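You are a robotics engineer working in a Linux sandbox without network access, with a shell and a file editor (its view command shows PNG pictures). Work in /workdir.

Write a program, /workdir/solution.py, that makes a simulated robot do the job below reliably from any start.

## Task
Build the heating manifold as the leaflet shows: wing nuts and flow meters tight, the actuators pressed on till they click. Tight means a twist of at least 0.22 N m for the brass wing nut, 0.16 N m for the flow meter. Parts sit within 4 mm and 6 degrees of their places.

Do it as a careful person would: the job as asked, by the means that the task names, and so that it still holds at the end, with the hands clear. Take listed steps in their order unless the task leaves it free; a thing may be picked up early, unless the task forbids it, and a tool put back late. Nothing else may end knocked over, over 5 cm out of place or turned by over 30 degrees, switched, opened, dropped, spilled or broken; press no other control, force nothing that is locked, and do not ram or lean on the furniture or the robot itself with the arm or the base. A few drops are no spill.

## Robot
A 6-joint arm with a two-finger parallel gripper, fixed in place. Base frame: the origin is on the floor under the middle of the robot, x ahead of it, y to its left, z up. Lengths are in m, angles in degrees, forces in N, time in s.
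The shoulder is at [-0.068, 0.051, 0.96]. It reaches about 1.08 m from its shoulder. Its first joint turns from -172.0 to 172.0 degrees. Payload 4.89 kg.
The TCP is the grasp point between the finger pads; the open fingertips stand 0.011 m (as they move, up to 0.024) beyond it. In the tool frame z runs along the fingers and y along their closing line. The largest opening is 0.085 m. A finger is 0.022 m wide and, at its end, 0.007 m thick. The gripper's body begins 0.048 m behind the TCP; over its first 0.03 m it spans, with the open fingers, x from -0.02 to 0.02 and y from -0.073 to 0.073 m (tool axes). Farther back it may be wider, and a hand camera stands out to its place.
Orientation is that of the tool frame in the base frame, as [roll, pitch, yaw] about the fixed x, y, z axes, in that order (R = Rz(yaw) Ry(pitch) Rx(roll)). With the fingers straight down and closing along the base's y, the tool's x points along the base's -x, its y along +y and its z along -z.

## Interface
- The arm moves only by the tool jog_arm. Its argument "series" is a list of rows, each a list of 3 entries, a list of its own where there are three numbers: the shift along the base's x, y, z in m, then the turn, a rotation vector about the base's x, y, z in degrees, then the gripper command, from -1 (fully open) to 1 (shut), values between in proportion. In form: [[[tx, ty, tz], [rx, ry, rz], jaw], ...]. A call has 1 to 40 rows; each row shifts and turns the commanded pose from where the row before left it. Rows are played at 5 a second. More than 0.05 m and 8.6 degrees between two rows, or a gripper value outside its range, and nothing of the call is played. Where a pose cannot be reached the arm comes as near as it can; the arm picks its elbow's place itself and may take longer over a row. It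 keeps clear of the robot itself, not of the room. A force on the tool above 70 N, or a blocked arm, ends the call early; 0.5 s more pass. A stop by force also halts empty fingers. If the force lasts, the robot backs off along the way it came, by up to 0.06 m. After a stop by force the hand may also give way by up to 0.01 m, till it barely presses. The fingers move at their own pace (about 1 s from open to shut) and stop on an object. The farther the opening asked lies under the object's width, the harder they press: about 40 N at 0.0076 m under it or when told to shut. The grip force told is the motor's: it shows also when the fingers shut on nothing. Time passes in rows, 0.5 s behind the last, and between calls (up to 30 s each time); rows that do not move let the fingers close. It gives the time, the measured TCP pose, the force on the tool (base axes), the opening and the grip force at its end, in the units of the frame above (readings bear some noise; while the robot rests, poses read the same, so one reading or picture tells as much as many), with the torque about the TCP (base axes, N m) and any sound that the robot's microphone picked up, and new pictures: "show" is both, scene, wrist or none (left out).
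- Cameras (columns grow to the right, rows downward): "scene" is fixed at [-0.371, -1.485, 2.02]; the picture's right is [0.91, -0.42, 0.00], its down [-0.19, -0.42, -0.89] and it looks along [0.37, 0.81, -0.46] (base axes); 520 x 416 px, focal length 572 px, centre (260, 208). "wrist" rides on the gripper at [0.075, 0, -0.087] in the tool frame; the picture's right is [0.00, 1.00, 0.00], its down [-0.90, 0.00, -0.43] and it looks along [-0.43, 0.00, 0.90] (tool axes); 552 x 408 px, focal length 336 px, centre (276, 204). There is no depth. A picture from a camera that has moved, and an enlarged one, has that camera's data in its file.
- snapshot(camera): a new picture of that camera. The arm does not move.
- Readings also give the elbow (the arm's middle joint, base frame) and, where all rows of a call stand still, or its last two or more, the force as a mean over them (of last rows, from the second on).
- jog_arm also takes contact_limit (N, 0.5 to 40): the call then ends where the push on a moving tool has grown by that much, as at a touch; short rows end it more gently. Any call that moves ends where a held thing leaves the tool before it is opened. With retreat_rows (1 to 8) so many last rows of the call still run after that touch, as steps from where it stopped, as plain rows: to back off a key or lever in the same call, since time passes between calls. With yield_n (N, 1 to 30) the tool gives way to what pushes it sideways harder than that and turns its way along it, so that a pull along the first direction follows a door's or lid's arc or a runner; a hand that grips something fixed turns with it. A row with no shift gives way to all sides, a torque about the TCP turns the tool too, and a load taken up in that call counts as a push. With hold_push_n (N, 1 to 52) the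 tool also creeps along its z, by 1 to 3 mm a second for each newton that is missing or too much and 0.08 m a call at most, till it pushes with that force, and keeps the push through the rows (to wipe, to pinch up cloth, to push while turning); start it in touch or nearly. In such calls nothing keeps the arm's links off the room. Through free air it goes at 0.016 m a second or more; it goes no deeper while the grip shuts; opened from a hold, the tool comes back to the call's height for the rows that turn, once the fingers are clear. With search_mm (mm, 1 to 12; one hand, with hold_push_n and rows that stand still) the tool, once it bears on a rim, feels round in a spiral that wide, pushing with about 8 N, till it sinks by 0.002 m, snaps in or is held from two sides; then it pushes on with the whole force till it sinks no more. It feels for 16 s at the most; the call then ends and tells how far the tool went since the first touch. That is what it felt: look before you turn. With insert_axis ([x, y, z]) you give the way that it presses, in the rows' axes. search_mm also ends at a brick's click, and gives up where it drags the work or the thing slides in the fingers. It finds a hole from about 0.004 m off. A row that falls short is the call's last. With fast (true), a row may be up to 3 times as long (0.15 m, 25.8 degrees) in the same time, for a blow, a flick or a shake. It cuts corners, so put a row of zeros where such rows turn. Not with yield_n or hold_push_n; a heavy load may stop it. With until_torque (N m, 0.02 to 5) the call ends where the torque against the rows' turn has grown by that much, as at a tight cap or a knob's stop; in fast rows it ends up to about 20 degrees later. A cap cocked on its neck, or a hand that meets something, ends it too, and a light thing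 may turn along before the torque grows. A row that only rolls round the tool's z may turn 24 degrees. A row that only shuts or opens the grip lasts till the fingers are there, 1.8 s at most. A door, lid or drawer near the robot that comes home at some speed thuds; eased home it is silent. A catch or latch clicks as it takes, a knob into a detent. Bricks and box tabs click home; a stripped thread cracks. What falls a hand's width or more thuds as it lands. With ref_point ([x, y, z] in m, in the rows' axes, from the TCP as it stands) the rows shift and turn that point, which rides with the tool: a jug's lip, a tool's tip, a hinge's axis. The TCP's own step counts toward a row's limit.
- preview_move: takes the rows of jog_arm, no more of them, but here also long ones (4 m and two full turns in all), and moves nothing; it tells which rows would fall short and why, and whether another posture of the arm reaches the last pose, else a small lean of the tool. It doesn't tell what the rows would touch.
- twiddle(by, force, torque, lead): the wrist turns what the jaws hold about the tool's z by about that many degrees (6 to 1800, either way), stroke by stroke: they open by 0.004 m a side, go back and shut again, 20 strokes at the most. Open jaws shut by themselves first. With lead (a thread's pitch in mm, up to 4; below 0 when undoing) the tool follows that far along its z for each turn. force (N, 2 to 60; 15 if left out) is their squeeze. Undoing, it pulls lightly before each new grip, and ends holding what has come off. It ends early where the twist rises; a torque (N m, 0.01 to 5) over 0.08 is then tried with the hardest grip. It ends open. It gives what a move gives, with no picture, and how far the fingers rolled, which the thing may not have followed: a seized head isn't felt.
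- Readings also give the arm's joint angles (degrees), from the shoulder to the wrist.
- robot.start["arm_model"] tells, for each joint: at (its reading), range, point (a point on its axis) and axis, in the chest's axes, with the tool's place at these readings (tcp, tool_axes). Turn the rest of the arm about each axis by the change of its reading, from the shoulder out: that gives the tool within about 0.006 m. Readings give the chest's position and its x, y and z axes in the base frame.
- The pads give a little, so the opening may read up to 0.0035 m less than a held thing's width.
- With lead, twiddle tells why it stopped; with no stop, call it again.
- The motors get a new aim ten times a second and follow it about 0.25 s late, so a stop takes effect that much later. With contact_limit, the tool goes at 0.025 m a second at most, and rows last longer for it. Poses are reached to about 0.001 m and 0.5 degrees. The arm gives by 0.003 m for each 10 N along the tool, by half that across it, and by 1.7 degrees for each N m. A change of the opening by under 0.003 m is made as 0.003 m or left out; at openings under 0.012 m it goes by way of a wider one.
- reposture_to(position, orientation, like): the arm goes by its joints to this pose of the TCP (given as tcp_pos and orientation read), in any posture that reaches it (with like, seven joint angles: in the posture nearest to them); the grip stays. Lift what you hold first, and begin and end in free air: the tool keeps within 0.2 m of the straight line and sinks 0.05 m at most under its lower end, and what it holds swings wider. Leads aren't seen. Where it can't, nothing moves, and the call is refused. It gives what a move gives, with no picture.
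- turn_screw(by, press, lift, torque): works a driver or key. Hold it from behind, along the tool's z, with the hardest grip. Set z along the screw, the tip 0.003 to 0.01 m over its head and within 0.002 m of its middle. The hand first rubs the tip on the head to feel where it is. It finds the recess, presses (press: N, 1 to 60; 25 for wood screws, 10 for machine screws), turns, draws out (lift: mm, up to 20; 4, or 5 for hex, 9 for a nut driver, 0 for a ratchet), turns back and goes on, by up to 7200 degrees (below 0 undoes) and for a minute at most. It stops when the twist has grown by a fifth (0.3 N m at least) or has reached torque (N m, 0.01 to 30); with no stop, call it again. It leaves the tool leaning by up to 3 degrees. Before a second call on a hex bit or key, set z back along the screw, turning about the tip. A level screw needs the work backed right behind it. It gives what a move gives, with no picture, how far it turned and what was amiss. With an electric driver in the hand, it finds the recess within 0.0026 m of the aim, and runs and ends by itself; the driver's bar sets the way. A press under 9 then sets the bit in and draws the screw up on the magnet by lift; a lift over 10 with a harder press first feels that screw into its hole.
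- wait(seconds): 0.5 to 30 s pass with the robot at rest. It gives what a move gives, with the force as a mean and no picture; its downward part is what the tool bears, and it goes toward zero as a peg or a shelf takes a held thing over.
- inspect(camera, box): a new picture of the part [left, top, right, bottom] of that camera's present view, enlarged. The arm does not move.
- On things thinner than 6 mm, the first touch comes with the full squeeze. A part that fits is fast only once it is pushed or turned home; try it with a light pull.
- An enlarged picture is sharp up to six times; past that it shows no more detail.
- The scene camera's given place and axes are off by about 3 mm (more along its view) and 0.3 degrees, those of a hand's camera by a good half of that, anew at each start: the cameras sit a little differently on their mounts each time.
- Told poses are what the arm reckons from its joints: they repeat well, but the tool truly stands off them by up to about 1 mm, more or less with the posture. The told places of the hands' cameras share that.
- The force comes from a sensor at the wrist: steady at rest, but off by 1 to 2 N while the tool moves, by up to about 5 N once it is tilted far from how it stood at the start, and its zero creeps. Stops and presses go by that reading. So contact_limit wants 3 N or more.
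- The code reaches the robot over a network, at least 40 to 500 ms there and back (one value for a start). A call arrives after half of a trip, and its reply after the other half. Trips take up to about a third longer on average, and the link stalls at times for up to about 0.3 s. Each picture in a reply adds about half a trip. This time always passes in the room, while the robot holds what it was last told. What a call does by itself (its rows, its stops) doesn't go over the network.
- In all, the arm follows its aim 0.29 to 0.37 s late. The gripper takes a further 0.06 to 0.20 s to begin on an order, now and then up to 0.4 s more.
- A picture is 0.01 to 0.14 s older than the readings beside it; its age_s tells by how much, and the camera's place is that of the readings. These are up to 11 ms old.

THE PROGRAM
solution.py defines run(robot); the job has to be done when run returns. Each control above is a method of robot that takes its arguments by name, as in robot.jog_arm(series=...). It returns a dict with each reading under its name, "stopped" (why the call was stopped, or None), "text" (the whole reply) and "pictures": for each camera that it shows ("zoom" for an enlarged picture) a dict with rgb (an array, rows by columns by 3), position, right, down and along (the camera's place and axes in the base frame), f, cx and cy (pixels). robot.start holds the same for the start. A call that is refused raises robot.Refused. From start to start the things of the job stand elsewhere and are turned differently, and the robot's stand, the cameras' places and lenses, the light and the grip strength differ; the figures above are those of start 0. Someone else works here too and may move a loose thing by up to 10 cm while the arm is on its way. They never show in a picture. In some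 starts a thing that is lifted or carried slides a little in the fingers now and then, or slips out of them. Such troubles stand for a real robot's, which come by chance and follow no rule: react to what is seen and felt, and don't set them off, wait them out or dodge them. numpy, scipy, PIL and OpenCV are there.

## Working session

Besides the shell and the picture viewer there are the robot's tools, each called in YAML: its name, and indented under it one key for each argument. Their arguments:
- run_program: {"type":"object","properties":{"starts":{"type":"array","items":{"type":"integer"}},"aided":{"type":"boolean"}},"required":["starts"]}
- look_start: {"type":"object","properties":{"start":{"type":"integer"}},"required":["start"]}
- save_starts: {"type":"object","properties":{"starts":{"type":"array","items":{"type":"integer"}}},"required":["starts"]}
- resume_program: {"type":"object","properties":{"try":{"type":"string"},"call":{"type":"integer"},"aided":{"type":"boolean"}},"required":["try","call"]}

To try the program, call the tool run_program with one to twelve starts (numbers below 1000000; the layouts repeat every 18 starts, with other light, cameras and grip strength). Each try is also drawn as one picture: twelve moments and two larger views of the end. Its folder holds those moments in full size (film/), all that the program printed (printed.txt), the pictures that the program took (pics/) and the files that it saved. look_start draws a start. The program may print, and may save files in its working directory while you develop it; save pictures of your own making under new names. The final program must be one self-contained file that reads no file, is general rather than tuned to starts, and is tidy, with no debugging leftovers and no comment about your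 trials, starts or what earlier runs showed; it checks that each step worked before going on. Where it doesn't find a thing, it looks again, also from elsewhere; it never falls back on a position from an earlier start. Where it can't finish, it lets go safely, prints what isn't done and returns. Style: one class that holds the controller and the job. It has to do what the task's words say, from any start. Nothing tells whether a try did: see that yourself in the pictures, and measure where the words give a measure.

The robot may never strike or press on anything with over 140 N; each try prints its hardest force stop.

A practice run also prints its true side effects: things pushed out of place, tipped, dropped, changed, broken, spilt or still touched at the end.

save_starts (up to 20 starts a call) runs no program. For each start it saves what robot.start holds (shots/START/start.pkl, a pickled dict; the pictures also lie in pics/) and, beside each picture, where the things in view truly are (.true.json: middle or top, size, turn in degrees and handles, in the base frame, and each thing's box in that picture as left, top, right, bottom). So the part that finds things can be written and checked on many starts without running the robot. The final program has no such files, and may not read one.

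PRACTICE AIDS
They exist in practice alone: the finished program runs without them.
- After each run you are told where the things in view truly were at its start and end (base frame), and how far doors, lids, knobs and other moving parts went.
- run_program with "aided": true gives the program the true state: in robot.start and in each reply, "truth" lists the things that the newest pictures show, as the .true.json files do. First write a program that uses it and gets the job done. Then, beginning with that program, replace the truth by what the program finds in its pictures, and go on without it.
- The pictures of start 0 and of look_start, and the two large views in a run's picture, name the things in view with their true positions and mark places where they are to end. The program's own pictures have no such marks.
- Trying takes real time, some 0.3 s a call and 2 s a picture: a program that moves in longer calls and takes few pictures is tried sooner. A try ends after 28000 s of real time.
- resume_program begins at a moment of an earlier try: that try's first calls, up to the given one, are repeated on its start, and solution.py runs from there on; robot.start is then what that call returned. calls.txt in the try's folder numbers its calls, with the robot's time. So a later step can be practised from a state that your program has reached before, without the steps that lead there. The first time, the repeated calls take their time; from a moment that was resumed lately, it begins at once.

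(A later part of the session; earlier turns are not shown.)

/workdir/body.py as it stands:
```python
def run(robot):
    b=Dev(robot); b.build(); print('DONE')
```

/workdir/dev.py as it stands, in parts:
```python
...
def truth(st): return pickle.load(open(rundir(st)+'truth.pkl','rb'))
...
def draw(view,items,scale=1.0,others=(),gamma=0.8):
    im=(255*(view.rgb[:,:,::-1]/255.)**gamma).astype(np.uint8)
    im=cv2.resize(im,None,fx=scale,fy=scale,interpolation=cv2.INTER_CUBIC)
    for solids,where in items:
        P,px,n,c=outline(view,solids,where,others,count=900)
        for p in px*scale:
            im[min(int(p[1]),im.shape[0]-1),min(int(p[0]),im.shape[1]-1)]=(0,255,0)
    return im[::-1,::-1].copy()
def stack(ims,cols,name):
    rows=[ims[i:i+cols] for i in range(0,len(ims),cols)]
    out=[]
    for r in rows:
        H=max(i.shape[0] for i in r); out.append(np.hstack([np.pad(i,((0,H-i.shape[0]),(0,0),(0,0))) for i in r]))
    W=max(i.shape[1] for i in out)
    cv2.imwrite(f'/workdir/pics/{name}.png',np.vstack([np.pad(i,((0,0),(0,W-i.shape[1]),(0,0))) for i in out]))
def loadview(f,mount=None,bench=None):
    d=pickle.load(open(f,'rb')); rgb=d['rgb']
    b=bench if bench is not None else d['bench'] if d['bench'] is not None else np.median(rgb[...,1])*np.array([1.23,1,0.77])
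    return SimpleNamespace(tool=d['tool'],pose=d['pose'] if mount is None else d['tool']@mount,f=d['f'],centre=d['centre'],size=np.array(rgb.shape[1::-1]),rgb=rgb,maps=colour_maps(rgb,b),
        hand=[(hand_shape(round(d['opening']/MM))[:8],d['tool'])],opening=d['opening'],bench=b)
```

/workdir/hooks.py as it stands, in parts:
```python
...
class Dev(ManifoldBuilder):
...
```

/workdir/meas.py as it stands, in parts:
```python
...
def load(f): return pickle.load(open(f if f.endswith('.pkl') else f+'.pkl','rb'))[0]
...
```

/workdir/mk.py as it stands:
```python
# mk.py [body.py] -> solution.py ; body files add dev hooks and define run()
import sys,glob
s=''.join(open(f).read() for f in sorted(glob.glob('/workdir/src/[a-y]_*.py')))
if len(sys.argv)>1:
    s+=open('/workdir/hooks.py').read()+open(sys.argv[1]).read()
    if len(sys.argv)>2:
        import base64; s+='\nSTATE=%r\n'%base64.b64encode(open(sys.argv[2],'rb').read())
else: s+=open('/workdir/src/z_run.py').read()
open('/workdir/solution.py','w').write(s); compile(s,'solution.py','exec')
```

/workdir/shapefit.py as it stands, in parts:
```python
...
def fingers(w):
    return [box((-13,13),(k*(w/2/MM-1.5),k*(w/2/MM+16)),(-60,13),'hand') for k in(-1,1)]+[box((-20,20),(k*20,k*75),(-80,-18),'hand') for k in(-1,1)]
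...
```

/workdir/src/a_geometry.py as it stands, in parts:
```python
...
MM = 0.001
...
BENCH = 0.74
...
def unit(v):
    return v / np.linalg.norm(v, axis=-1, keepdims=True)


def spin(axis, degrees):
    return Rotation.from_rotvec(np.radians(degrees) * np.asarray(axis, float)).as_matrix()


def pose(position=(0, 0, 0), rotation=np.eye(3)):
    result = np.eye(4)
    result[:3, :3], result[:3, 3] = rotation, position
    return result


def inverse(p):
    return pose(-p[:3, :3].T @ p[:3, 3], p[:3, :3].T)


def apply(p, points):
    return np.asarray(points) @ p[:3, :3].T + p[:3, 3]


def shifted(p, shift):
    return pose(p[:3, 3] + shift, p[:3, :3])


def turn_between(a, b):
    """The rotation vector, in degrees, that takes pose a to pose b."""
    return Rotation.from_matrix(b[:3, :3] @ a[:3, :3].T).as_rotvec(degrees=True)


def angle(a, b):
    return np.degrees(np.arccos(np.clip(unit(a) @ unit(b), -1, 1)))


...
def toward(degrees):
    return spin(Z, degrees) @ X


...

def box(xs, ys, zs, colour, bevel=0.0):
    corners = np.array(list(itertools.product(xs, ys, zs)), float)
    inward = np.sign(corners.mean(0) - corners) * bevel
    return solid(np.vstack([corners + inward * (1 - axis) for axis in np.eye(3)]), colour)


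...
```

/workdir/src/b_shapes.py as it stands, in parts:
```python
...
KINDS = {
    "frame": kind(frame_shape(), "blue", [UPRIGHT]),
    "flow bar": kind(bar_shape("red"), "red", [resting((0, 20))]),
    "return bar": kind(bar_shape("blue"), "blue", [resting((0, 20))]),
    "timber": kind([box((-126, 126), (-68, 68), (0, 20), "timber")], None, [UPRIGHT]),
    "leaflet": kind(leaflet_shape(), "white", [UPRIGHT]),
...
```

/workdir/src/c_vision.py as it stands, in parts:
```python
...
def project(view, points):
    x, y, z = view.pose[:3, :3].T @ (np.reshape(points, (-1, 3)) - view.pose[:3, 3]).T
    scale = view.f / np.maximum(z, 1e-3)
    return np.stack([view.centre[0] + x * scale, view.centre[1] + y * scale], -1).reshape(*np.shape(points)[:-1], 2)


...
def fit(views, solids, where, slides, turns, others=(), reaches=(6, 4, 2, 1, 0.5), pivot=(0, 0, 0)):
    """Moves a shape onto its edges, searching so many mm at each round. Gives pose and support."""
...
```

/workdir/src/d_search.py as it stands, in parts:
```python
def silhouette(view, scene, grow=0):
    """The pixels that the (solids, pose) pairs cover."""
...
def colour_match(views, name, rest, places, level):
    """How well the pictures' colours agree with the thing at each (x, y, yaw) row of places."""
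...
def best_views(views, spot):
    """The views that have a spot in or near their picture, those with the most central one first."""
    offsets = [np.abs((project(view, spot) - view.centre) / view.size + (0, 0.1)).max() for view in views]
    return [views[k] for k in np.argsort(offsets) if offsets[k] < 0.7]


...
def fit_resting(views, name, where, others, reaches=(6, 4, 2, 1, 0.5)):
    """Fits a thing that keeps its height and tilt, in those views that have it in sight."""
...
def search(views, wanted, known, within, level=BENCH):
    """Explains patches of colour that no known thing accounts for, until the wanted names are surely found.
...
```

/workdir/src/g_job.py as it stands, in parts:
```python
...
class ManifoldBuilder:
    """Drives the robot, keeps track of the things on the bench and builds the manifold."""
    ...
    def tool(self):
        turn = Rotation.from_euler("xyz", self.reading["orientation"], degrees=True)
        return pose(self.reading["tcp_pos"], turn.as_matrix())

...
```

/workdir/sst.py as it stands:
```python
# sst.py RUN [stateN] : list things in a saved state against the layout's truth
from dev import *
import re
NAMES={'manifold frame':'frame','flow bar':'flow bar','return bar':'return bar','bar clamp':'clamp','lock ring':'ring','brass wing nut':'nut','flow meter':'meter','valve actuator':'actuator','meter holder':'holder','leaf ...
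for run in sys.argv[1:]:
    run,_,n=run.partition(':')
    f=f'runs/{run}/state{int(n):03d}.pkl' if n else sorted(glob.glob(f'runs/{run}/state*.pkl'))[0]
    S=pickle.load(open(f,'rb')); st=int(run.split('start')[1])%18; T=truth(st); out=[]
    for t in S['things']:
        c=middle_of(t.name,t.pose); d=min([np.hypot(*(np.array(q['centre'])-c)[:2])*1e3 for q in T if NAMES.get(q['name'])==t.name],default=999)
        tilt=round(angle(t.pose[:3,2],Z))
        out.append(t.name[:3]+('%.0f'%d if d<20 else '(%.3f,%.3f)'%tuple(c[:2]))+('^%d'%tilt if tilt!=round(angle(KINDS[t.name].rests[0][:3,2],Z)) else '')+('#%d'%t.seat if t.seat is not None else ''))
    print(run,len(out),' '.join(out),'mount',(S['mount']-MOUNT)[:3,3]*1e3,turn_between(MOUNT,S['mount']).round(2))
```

resume_program:
  try: "019_start9"
  call: 92

```text
start 9: the program ran to its end; ended at 250 s after 33 calls; force stops 0; side effects: mf nut0 is still touched; picture: runs/020_start9/film.png
truly, at the start (base frame, m): manifold frame middle [0.521, 0.588, 0.785], turned -49.0 degrees; flow bar middle [0.353, 0.433, 0.78], turned -45.0 degrees; return bar middle [0.408, 0.489, 0.78], turned -45.0 degrees; bar clamp middle [0.702, 0.295, 0.75], turned 1.0 degrees; bar clamp middle [0.534, 0.261, 0.75], turned -74.0 degrees; lock ring middle [0.197, 0.608, 0.747], turned 59.0 degrees; lock ring middle [0.129, 0.618, 0.747], turned 40.0 degrees; lock ring middle [0.093, 0.706, 0.747], turned -154.0 degrees; lock ring middle [0.394, 0.831, 0.747], turned -46.0 degrees; brass wing nut middle [0.759, 0.203, 0.748], turned 0.0 degrees; brass wing nut middle [0.877, 0.532, 0.748], turned -157.0 degrees; valve actuator middle [0.698, 0.093, 0.761], turned -129.0 degrees; flow meter middle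 [0.295, 0.679, 0.752], turned -163.0 degrees; valve actuator middle [0.764, 0.576, 0.761], turned 111.0 degrees; flow meter middle [0.19, 0.714, 0.752], turned 22.0 degrees; valve actuator middle [0.616, 0.357, 0.761], turned 133.0 degrees
truly, at the end (base frame, m): manifold frame middle [0.521, 0.587, 0.785], turned -49.0 degrees; flow bar middle [0.543, 0.629, 0.794], turned -48.0 degrees; return bar middle [0.476, 0.571, 0.794], turned -48.0 degrees; bar clamp middle [0.432, 0.689, 0.809], turned -49.0 degrees; bar clamp middle [0.61, 0.485, 0.809], turned 131.0 degrees; lock ring middle [0.197, 0.608, 0.747], turned 59.0 degrees; lock ring middle [0.129, 0.618, 0.747], turned 40.0 degrees; lock ring middle [0.093, 0.706, 0.747], turned -154.0 degrees; brass wing nut middle [0.438, 0.683, 0.843], turned 41.0 degrees; brass wing nut middle [0.877, 0.532, 0.748], turned -157.0 degrees; valve actuator middle [0.698, 0.093, 0.761], turned -129.0 degrees; flow meter middle [0.295, 0.679, 0.752], turned -163.0 degrees; valve actuator middle [0.764, 0.576, 0.761], turned 111.0 degrees; flow meter middle [0.19, 0.714, 0.752], turned 22.0 degrees; valve actuator middle [0.616, 0.357, 0.761], turned 133.0 degrees; valve actuator middle [0.723, 0.49, 0.761], turned -132.0 degrees
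still [-0.2  0.   0.9] [-1.2  0.3  0.3] 0.0388 
push3 [-0.4 -0.1 -0.7] [-0.7 -0.5  4.3] 0.0388 
push6 [-0.5  0.  -0.8] [-0.7 -0.4  7.4] 0.0388 
push10 [-0.6  0.  -0.8] [-0.7 -1.   9.6] 0.0388 
probe [-0.3  0.  -0.8] [-0.5  0.5  1.2] 0.0388 stopped in row 1: the force on
  back [-0.3  0.  -0.8] [-0.9  0.2  0.3] 0.0388 
probe [-0.7  0.  -0.9] [-0.4  0.1  0.2] 0.0388 stopped in row 1: the force on
  back [-0.5 -0.1 -0.9] [-0.7  0.2  0. ] 0.0388 
probe [-0.4  1.  -1. ] [-0.8  2.4 -1. ] 0.0388 stopped in row 1: the force on
  back [-0.5  0.9 -0.9] [ 0.8  5.5 -0.1] 0.0388 
probe [-0.8  0.6 -0.6] [-2.  -1.9  1. ] 0.0384 stopped in row 1: the force on
  back [-0.9  0.6 -0.6] [-0.1  0.7 -0.6] 0.0384 
plain [-0.8  0.6 -0.6] [-5.   3.4 -0.6] 0.0384 
  back [-0.8  0.6 -0.6] [-6.9  5.7  1. ] 0.0384 
plain [-0.8  0.6 -0.6] [-2.   6.   1.1] 0.0384 
  back [-0.7  0.7 -0.6] [-1.2  9.   0.4] 0.0384 
plain [-0.7  0.7 -0.6] [-2.6  5.1  0.3] 0.0384 
  back [-0.8  0.6 -0.6] [-3.1  4.4  3.3] 0.0384 
plain [-0.9  0.5 -0.6] [-0.3 15.1  0.8] 0.0384 
  back [-0.9  0.5 -0.6] [-2.6 14.7  1.4] 0.0384 
up [ 2.  -6.4  2.1] [-1.8  0.   1. ] 0.0384 
off1 [ 2.4 -6.   2. ] [-0.5  0.6  0.5] 0.0384 stopped in row 1: the force on
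 push [ 2.4 -5.9  1.9] [-0.7 -0.9  6.5] 0.0384 
off2 [ 4.2 -5.8  2. ] [-0.6  0.2  0.5] 0.0384 stopped in row 1: the force on
 push [ 4.2 -5.7  2. ] [-1.1 -0.8  6.4] 0.0384 
off3 [ 5.1 -6.9  1.9] [-0.8  0.4  0.7] 0.0384 stopped in row 1: the force on
 push [ 5.1 -6.8  1.8] [-1.3 -0.9  6.5] 0.0384
```

```bash
cd /workdir && cat > body2.py <<'E'
def run(robot):
    b=Dev(robot); b.opening=0.0; t0=b.tool; R=b.robot
    def tr(r):
        return [ {k:v for k,v in t.items() if k in('centre','top','size','turn','tilt')} for t in r.get('truth',[]) if 'wing' in t['name']][:1]
    def go(tag,rows,jaw=1,**k):
        b.reading=R.jog_arm(series=[[list(np.array(d)*MM),list(r),jaw] for d,r in rows],**k)
        print(tag,((b.tool-t0)[:3,3]*1e3).round(1),turn_between(t0,b.tool).round(1),np.array(b.reading['contact_force']),(b.reading['stopped'] or '')[:30],tr(b.reading))
    O=(0.,0.,0.)
    go('still',[(O,O)],show='wrist'); print(list(b.reading.keys())); print([t for t in b.reading['truth'] if 'wing' in t['name']][:1])
    go('push',[(O,O)]*4,hold_push_n=8,insert_axis=[0,0,-1],show='wrist')
    go('still',[(O,O)]*2)
    go('open',[(O,O)]*2,jaw=-.16,show='wrist')
    go('up',[((0,0,30),O)]*2,jaw=-.16,show='wrist')
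E
python3 mk.py body2.py
```

```text
(no output)
```

resume_program:
  try: "019_start9"
  call: 92
  aided: true

```text
start 9: the program ran to its end; ended at 218 s after 5 calls; force stops 0; side effects: none; picture: runs/021_start9/film.png
truly, at the start (base frame, m): manifold frame middle [0.521, 0.588, 0.785], turned -49.0 degrees; flow bar middle [0.353, 0.433, 0.78], turned -45.0 degrees; return bar middle [0.408, 0.489, 0.78], turned -45.0 degrees; bar clamp middle [0.702, 0.295, 0.75], turned 1.0 degrees; bar clamp middle [0.534, 0.261, 0.75], turned -74.0 degrees; lock ring middle [0.197, 0.608, 0.747], turned 59.0 degrees; lock ring middle [0.129, 0.618, 0.747], turned 40.0 degrees; lock ring middle [0.093, 0.706, 0.747], turned -154.0 degrees; lock ring middle [0.394, 0.831, 0.747], turned -46.0 degrees; brass wing nut middle [0.759, 0.203, 0.748], turned 0.0 degrees; brass wing nut middle [0.877, 0.532, 0.748], turned -157.0 degrees; valve actuator middle [0.698, 0.093, 0.761], turned -129.0 degrees; flow meter middle [0.295, 0.679, 0.752], turned -163.0 degrees; valve actuator middle [0.764, 0.576, 0.761], turned 111.0 degrees; flow meter middle [0.19, 0.714, 0.752], turned 22.0 degrees; valve actuator middle [0.616, 0.357, 0.761], turned 133.0 degrees
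truly, at the end (base frame, m): manifold frame middle [0.521, 0.588, 0.785], turned -49.0 degrees; flow bar middle [0.544, 0.63, 0.794], turned -49.0 degrees; return bar middle [0.476, 0.572, 0.794], turned -49.0 degrees; bar clamp middle [0.434, 0.691, 0.809], turned -49.0 degrees; bar clamp middle [0.609, 0.485, 0.809], turned 131.0 degrees; lock ring middle [0.093, 0.706, 0.747], turned -154.0 degrees; brass wing nut middle [0.433, 0.69, 0.838], turned 42.0 degrees; brass wing nut middle [0.877, 0.532, 0.748], turned -157.0 degrees; valve actuator middle [0.698, 0.093, 0.761], turned -129.0 degrees; valve actuator middle [0.764, 0.576, 0.761], turned 111.0 degrees; flow meter middle [0.19, 0.714, 0.752], turned 22.0 degrees; valve actuator middle [0.616, 0.357, 0.761], turned 133.0 degrees; valve actuator middle [0.723, 0.49, 0.761], turned -132.0 degrees; manifold leaflet middle [0.632, 0.841, 0.873], turned -50.0 degrees; timber rest middle [0.392, 0.449, 0.75], turned -45.0 degrees
still [-0.2  0.   0.9] [0. 0. 0.] [-0.7  0.   0.4]  [{'centre': [0.433, 0.69, 0.84], 'size': [0.039, 0.017, 0.023], 'tilt': 5}]
['stopped', 'text', 'time', 'tcp_pos', 'orientation', 'contact_force', 'mean force', 'torque', 'opening', 'grip_force', 'joint angles', 'elbow', "joints allow a turn about the tool's z of", 'chest position', 'chest axes', 'truth', 'pictures']
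[{'name': 'brass wing nut', 'centre': [0.433, 0.69, 0.84], 'size': [0.039, 0.017, 0.023], 'yaw': 41.0, 'tilt': 5, 'foot_top_z': [0.827, 0.853]}]
push [-0.3  0.2 -1.1] [-0.4 -0.2 -0. ] [-0.9 -0.6  9.4]  [{'centre': [0.433, 0.69, 0.838], 'size': [0.039, 0.017, 0.023], 'tilt': 4}]
still [-0.3  0.2 -1. ] [-0.3 -0.1 -0. ] [-1.1 -0.5  9.3]  [{'centre': [0.433, 0.69, 0.838], 'size': [0.039, 0.017, 0.023], 'tilt': 5}]
open [-0.5  0.1 -1. ] [-0.4 -0.1 -0. ] [-0.7  0.2  0.3]  [{'centre': [0.433, 0.69, 0.838], 'size': [0.039, 0.017, 0.023], 'tilt': 0}]
up [-0.4 -0.9 55.2] [ 0.1 -0.1  0. ] [-1.2  0.3 -0.2]  [{'centre': [0.433, 0.69, 0.838], 'size': [0.039, 0.017, 0.023], 'tilt': 0}]
```

```bash
cd /workdir && export OMP_NUM_THREADS=1 OPENBLAS_NUM_THREADS=1
cat > tih.py <<'E'
from dev import *
import time
def held_views(runs):
    for run in runs:
        for f in sorted(glob.glob(f'runs/{run}/v*.pkl')):
            d=pickle.load(open(f,'rb'))
            if d.get('held'): yield f,d
ims=[]
for f,d in held_views(sys.argv[1:]):
    v=loadview(f); name,inside,grip,up=d['held']; scene=[(KINDS[n].solids,w) for n,w,s in d['scene']]
    x,y,z=v.tool[:3,:3].T; w0=v.tool@inside; t0=time.time(); R=[]
    for s in (0,4,8,12):
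        w,sup=fit([v],KINDS[name].solids,shifted(w0,-Z*s*MM),(4*x,1.5*y,4*z),(1*x,6*y,1*z),scene,(4,3,2,1,.5),grip.pinch)
        R.append((sup,s,w))
    sup,s,w=max(R,key=lambda r:r[0]); dd=(apply(w,grip.pinch)-apply(w0,grip.pinch))@v.tool[:3,:3]*1e3
    los=unit(apply(w0,grip.pinch)-v.pose[:3,3])@v.tool[:3,:3]
    print(f[5:-4],name,'sup',' '.join('%.2f'%r[0] for r in R),'d',dd.round(1),'los %.1f'%(dd@los),'rot',(turn_between(w0,w)@v.tool[:3,:3]).round(1),'%.1fs'%(time.time()-t0))
    ims.append(draw(v,[(KINDS[name].solids,w)],.6,scene))
stack(ims,5,'a')
E
timeout 500 python3 tih.py 019_start0 019_start1 019_start9 019_start13
```

```text
019_start0/v037 flow bar sup 0.47 0.48 0.48 0.16 d [-0.6  0.2  0.4] los 0.7 rot [-0.   0.8  0.1] 0.1s
019_start0/v051 return bar sup 0.46 0.44 0.44 0.41 d [ 1.2 -0.1 -0.3] los -1.0 rot [0.  1.1 0.4] 0.1s
019_start0/v063 clamp sup 0.57 0.57 0.57 0.54 d [-1.3 -0.  -1.1] los -0.1 rot [0.1 1.9 0. ] 0.1s
019_start1/v037 flow bar sup 0.43 0.45 0.42 0.11 d [ 0.5 -0.4 -0.3] los -0.5 rot [-0.   0.7  0.5] 0.1s
019_start1/v051 return bar sup 0.50 0.53 0.52 0.33 d [ 0.8 -0.  -0.5] los -0.9 rot [-0.   0.6 -0.3] 0.1s
019_start1/v064 clamp sup 0.51 0.53 0.49 0.48 d [ 2.  -0.2 -1.9] los -2.7 rot [0.  0.2 0. ] 0.1s
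019_start1/v076 clamp sup 0.49 0.48 0.48 0.40 d [ 0.5 -0.2 -6.4] los -5.5 rot [-0.  -0.1  0. ] 0.1s
019_start9/v037 flow bar sup 0.49 0.48 0.43 0.46 d [-0.9 -0.6  2.8] los 2.8 rot [-0.1  0.9  0.1] 0.1s
019_start9/v051 return bar sup 0.46 0.48 0.47 0.28 d [ 1.4 -0.4 -0.6] los -1.3 rot [-0.   1.3 -0.3] 0.1s
019_start9/v063 clamp sup 0.54 0.53 0.53 0.43 d [ 0.3 -0.6 -0.1] los -0.3 rot [0.1 0.4 0.2] 0.1s
019_start9/v075 clamp sup 0.54 0.54 0.36 0.34 d [-1.  -0.6  1. ] los 1.4 rot [-0.   0.8  0. ] 0.0s
019_start9/v089 nut sup 0.54 0.50 0.47 0.48 d [ 0.4 -0.8  0.7] los 0.4 rot [-0.1  2.4  0.4] 0.0s
019_start13/v037 flow bar sup 0.39 0.38 0.41 0.42 d [-0.   0.2  6.9] los 5.5 rot [-0.1  0.8 -0.4] 0.1s
019_start13/v043 flow bar sup 0.45 0.44 0.40 0.41 d [ 2.  -0.3  4.7] los 2.5 rot [-0.1  0.9 -0.3] 0.1s
```

View /workdir/pics/a.png

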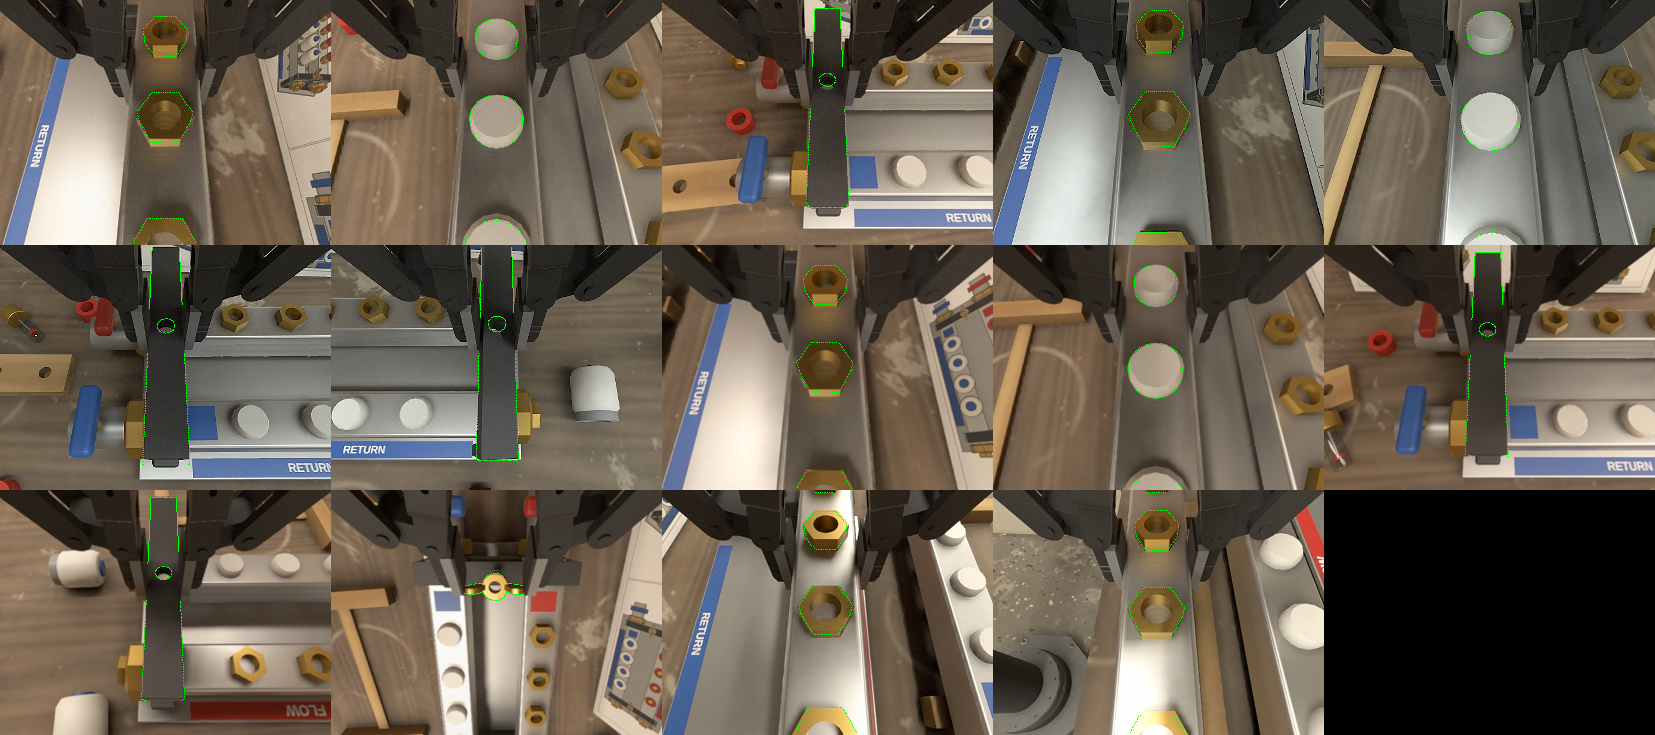

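```bash
cd /workdir && export OMP_NUM_THREADS=1 OPENBLAS_NUM_THREADS=1 && cat > t3.py <<'E'
from dev import *
exec(open('src/g_job.py').read())
run=sys.argv[1]
S=pickle.load(open(sorted(glob.glob(f'runs/{run}/state*.pkl'))[0],'rb')); b=ManifoldBuilder(SimpleNamespace(start={})); b.__dict__.update(S)
fs=[f for f in sorted(glob.glob(f'runs/{run}/v*.pkl')) if int(f[-7:-4])<=S['calls']][-14:-4]
views=[loadview(f,S['mount'],S['bench_colour']) for f in fs]
known=[(KINDS[t.name].solids,t.pose) for t in b.things if t.name!='clamp']
F=search(views,['clamp']*3,known,b.on_bench)
for s,n,w in F: print(round(s,2),w[:3,3],round(angle(w[:3,2],Z)))
stack([draw(v,[(KINDS[n].solids,w) for s,n,w in F],.7) for v in views],4,'a')
E
timeout 300 python3 t3.py 019_start0
```

```text
0.87 [0.6435 0.2464 0.74  ] 0
0.51 [0.6082 1.166  0.74  ] 0
0.5 [0.9586 0.0976 0.74  ] 0
0.46 [0.2021 1.1752 0.7497] 90
0.46 [0.5625 0.3121 0.74  ] 0
0.46 [0.3815 0.6091 0.74  ] 0
0.45 [0.4026 0.5293 0.74  ] 0
0.4 [0.8727 0.0124 0.74  ] 0
0.38 [0.3245 0.5577 0.74  ] 0
0.38 [1.1334 0.6456 0.74  ] 0
0.34 [1.0512 0.1905 0.74  ] 0
0.33 [1.1733 0.3205 0.74  ] 0
0.31 [-0.0811  0.9651  0.76  ] 180
0.3 [-0.082   0.9663  0.74  ] 0
0.29 [0.266  0.8965 0.76  ] 180
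```

View /workdir/pics/a.png

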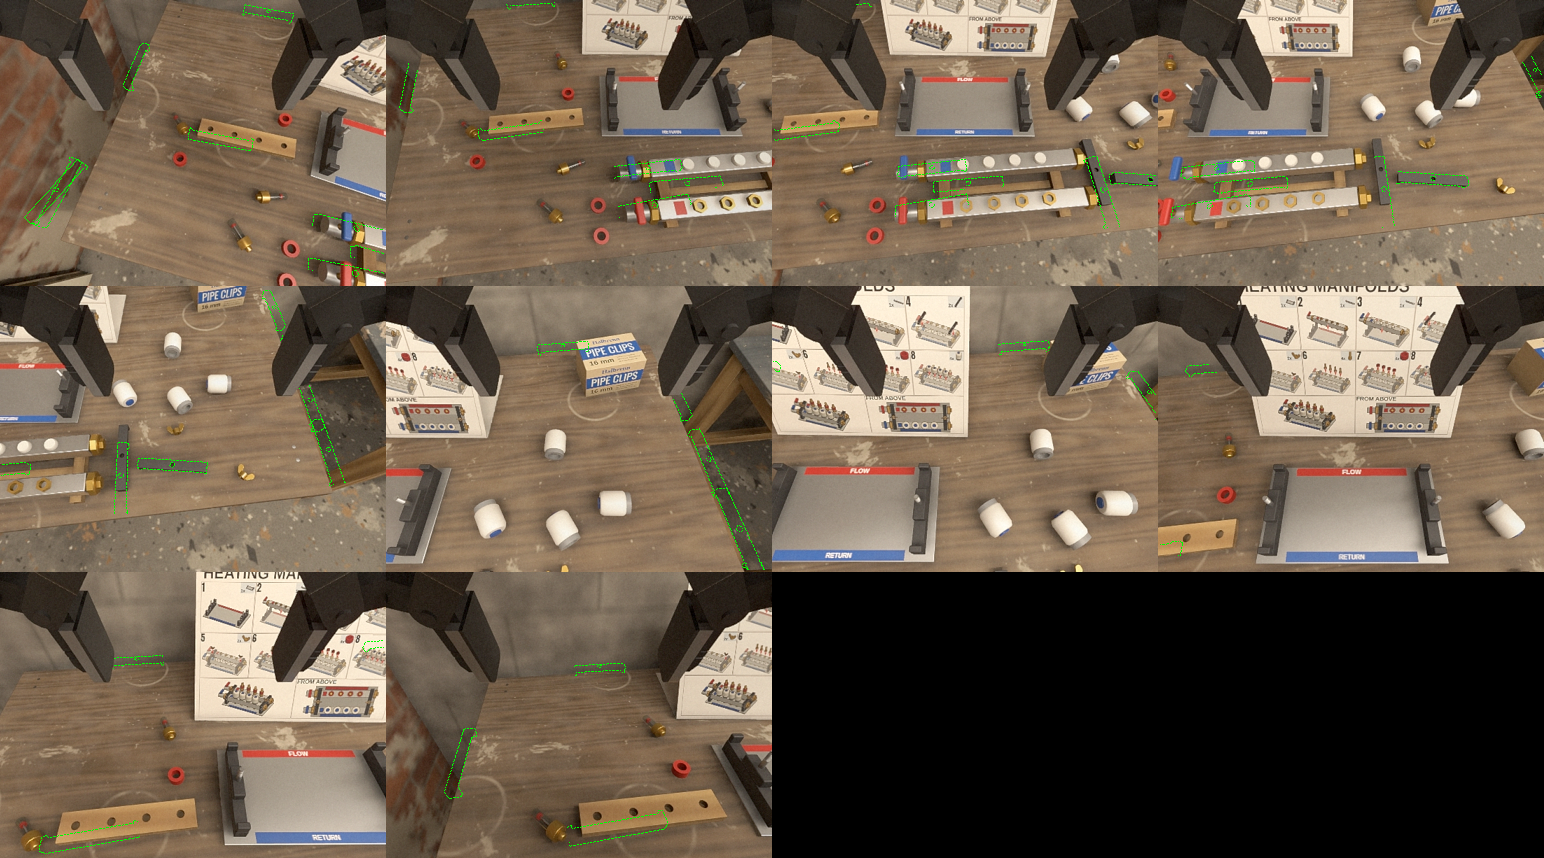

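```bash
cd /workdir && export OMP_NUM_THREADS=1 OPENBLAS_NUM_THREADS=1 && cat >> t3.py <<'E'
for v in views: v.free = np.pad(~silhouette(v, [*v.hand, *known], 2)[1:-1, 1:-1], 1).astype(np.float32)
near=best_views(views,np.array([.593,.342,.74]))[:4]
for s in (-45,-30,-15,0,15):
    p=np.array([.593,.342])+s*MM*toward(43)[:2]
    w=pose((*p,BENCH),spin(Z,133)); w2,sup=fit_resting(near,'clamp',w,known)
    print(s,colour_match(near,'clamp',0,np.array([[*p,np.radians(133)]]),BENCH),sup,w2[:2,3])
ims=[]
for v in near[:3]:
    c=project(v,np.array([.593,.342,.75])).astype(int); sl=np.s_[max(0,c[1]-90):c[1]+90,max(0,c[0]-90):c[0]+90]
    ims+=[cv2.resize(i[sl][::-1,::-1],None,fx=1.5,fy=1.5) for i in (v.rgb[:,:,::-1],np.dstack([v.maps['black']*255,v.maps['no bench']*255,v.free*80]).astype(np.uint8))]
stack(ims,6,'a')
E
timeout 300 python3 t3.py 019_start0 | tail -5
```

```text
-45 [0.4831] 0.4196238907674949 [0.5624 0.312 ]
-30 [0.5234] 0.4689456989981112 [0.5718 0.3208]
-15 [0.5919] 0.530634112490548 [0.5835 0.3322]
0 [0.7955] 0.7438693830876478 [0.5924 0.3408]
15 [0.4925] 0.5262322472512588 [0.5988 0.347 ]
```

View /workdir/pics/a.png

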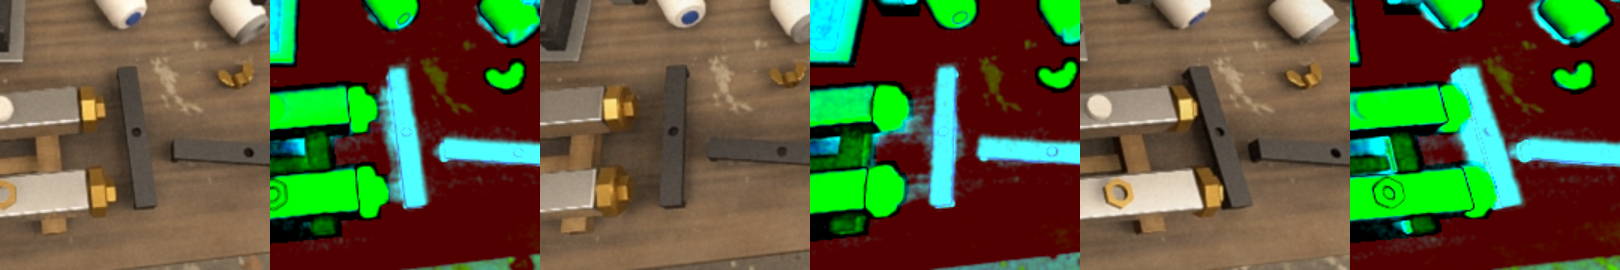

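```bash
cd /workdir && export OMP_NUM_THREADS=1 OPENBLAS_NUM_THREADS=1 && sed -i '/^for v in views: v.free/,$d' t3.py && sed -i 's/^F=search/import dev\n_r=dev.rough_poses\ndef rp(vs,name,rest,view,pixels,level):\n    o=_r(vs,name,rest,view,pixels,level); s=on_level(view,pixels.mean(0),level)[0]\n    if np.hypot(s[0]-.593,s[1]-.342)<.12: print([v is view for v in views].index(True),rest,len(pixels),s,[(round(a,2),w[:2,3].round(3)) for a,w in o])\n    return o\ndev.rough_poses=rp\nF=search/' t3.py && timeout 300 python3 t3.py 019_start0 | head -20
```

```text
2 0 384 [0.6131 0.3069 0.74  ] [(np.float64(0.84), array([0.644, 0.247])), (np.float64(0.8), array([0.593, 0.342])), (np.float64(0.68), array([0.616, 0.286]))]
2 0 235 [0.5971 0.3353 0.74  ] [(np.float64(0.83), array([0.644, 0.248])), (np.float64(0.8), array([0.593, 0.342])), (np.float64(0.69), array([0.616, 0.289]))]
3 0 215 [0.5904 0.341  0.74  ] [(np.float64(0.83), array([0.645, 0.248])), (np.float64(0.8), array([0.593, 0.342])), (np.float64(0.69), array([0.616, 0.286]))]
4 0 226 [0.5855 0.3425 0.74  ] [(np.float64(0.84), array([0.645, 0.247])), (np.float64(0.79), array([0.594, 0.343])), (np.float64(0.69), array([0.617, 0.287]))]
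0.87 [0.6435 0.2464 0.74  ] 0
0.51 [0.6082 1.166  0.74  ] 0
0.5 [0.9586 0.0976 0.74  ] 0
0.46 [0.2021 1.1752 0.7497] 90
0.46 [0.5625 0.3121 0.74  ] 0
0.46 [0.3815 0.6091 0.74  ] 0
0.45 [0.4026 0.5293 0.74  ] 0
0.4 [0.8727 0.0124 0.74  ] 0
0.38 [0.3245 0.5577 0.74  ] 0
0.38 [1.1334 0.6456 0.74  ] 0
0.34 [1.0512 0.1905 0.74  ] 0
0.33 [1.1733 0.3205 0.74  ] 0
0.31 [-0.0811  0.9651  0.76  ] 180
0.3 [-0.082   0.9663  0.74  ] 0
0.29 [0.266  0.8965 0.76  ] 180
```

```bash
cd /workdir && export OMP_NUM_THREADS=1 OPENBLAS_NUM_THREADS=1 && python3 - <<'E'
p='src/a_geometry.py'; s=open(p).read()
s=s.replace('''def box(xs,''','''def carried(solids, where):
    """The solids as they stand at a pose."""
    turn, moved = where[:3, :3].T, []
    for s in solids:
        normals = s.planes[:, :3] @ turn
        moved.append(SimpleNamespace(
            colour=s.colour, radius=s.radius, corners=apply(where, s.corners), centre=apply(where, s.centre),
            edges=np.concatenate([apply(where, s.edges[:, :2]), s.edges[:, 2:] @ turn], axis=1),
            planes=np.c_[normals, s.planes[:, 3] - normals @ where[:3, 3]]))
    return moved


def box(xs,''')
open(p,'w').write(s)
E
cat > tbase.py <<'E'
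from dev import *
import time
ims=[]
for run in sys.argv[1:]:
  for f in sorted(glob.glob(f'runs/{run}/v*.pkl')):
    d=pickle.load(open(f,'rb'))
    if not d.get('held'): continue
    v=loadview(f); name,inside,grip,up=d['held']; F=d['scene'][0][1]; t0=time.time()
    v.hand.append((KINDS[name].solids,v.tool@inside))
    parts=[(n,w) for n,w,s in d['scene'] if s is not None or n=='frame']
    solids=[q for n,w in parts for q in carried(KINDS[n].solids,inverse(F)@w)]
    tgt=(v.tool@inside)[:3,3]-Z*.03; piv=apply(inverse(F),tgt)
    out=''
    for zs in (0.01,1):
        w,sup=fit([v],solids,F,(3*X,3*Y,zs*Z),(1*Z,),[(KINDS[n].solids,w) for n,w,s in d['scene'] if s is None and n!='frame'],(4,2,1,.5),piv)
        dd=(apply(w,piv)-tgt)*1e3; y=v.tool[:3,1]; out+=' | sup %.2f y %.1f x %.1f z %.1f yaw %.2f'%(sup,dd@y,dd@np.cross(y,Z),dd[2],turn_between(F,w)[2])
    print(f[5:-4],name,out,'%.1fs'%(time.time()-t0))
    ims.append(draw(v,[(solids,w)],.6))
stack(ims,5,'a')
E
timeout 500 python3 tbase.py 019_start0 019_start1 019_start9 019_start13
```

```text
019_start0/v037 flow bar  | sup 0.59 y -0.0 x -1.5 z -0.0 yaw 0.00 | sup 0.59 y 0.1 x -1.3 z -0.2 yaw 0.00 0.0s
019_start0/v051 return bar  | sup 0.29 y 0.4 x -0.0 z -0.0 yaw -0.21 | sup 0.32 y 0.3 x -0.0 z -0.2 yaw -0.18 0.0s
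019_start0/v063 clamp  | sup 0.51 y 0.4 x 0.1 z -0.0 yaw -0.08 | sup 0.51 y 0.5 x -0.0 z -0.2 yaw -0.05 0.0s
019_start1/v037 flow bar  | sup 0.57 y 0.1 x 0.0 z 0.0 yaw 0.01 | sup 0.57 y -0.1 x -0.0 z 0.3 yaw 0.01 0.0s
019_start1/v051 return bar  | sup 0.00 y 0.0 x 0.0 z 0.0 yaw 0.00 | sup 0.00 y 0.0 x 0.0 z 0.0 yaw 0.00 0.0s
019_start1/v064 clamp  | sup 0.50 y 0.5 x 0.2 z 0.0 yaw -0.04 | sup 0.49 y 0.5 x 0.2 z -0.0 yaw -0.04 0.0s
019_start1/v076 clamp  | sup 0.41 y -0.3 x -0.2 z -0.0 yaw -0.16 | sup 0.40 y 0.0 x -0.4 z -0.6 yaw -0.27 0.0s
019_start9/v037 flow bar  | sup 0.55 y -0.4 x -1.5 z -0.0 yaw -0.08 | sup 0.57 y -0.1 x -1.8 z -0.5 yaw -0.08 0.0s
019_start9/v051 return bar  | sup 0.38 y 0.8 x 0.8 z -0.0 yaw -0.21 | sup 0.38 y 0.5 x 0.8 z -0.5 yaw -0.13 0.0s
019_start9/v063 clamp  | sup 0.48 y 0.4 x -0.2 z -0.0 yaw 0.03 | sup 0.55 y 0.4 x 0.0 z -1.1 yaw -0.11 0.0s
019_start9/v075 clamp  | sup 0.46 y -0.8 x 0.5 z -0.0 yaw -0.03 | sup 0.45 y -0.7 x 0.5 z -0.7 yaw -0.02 0.0s
019_start9/v089 nut  | sup 0.33 y 0.2 x 1.2 z -0.0 yaw -0.20 | sup 0.33 y 0.3 x 1.3 z -0.1 yaw -0.25 0.0s
019_start13/v037 flow bar  | sup 0.58 y -0.0 x 0.0 z 0.0 yaw -0.04 | sup 0.59 y -0.2 x 0.0 z 0.3 yaw -0.04 0.0s
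019_start13/v043 flow bar  | sup 0.00 y 0.0 x 0.0 z 0.0 yaw 0.00 | sup 0.00 y 0.0 x 0.0 z 0.0 yaw 0.00 0.0s
```

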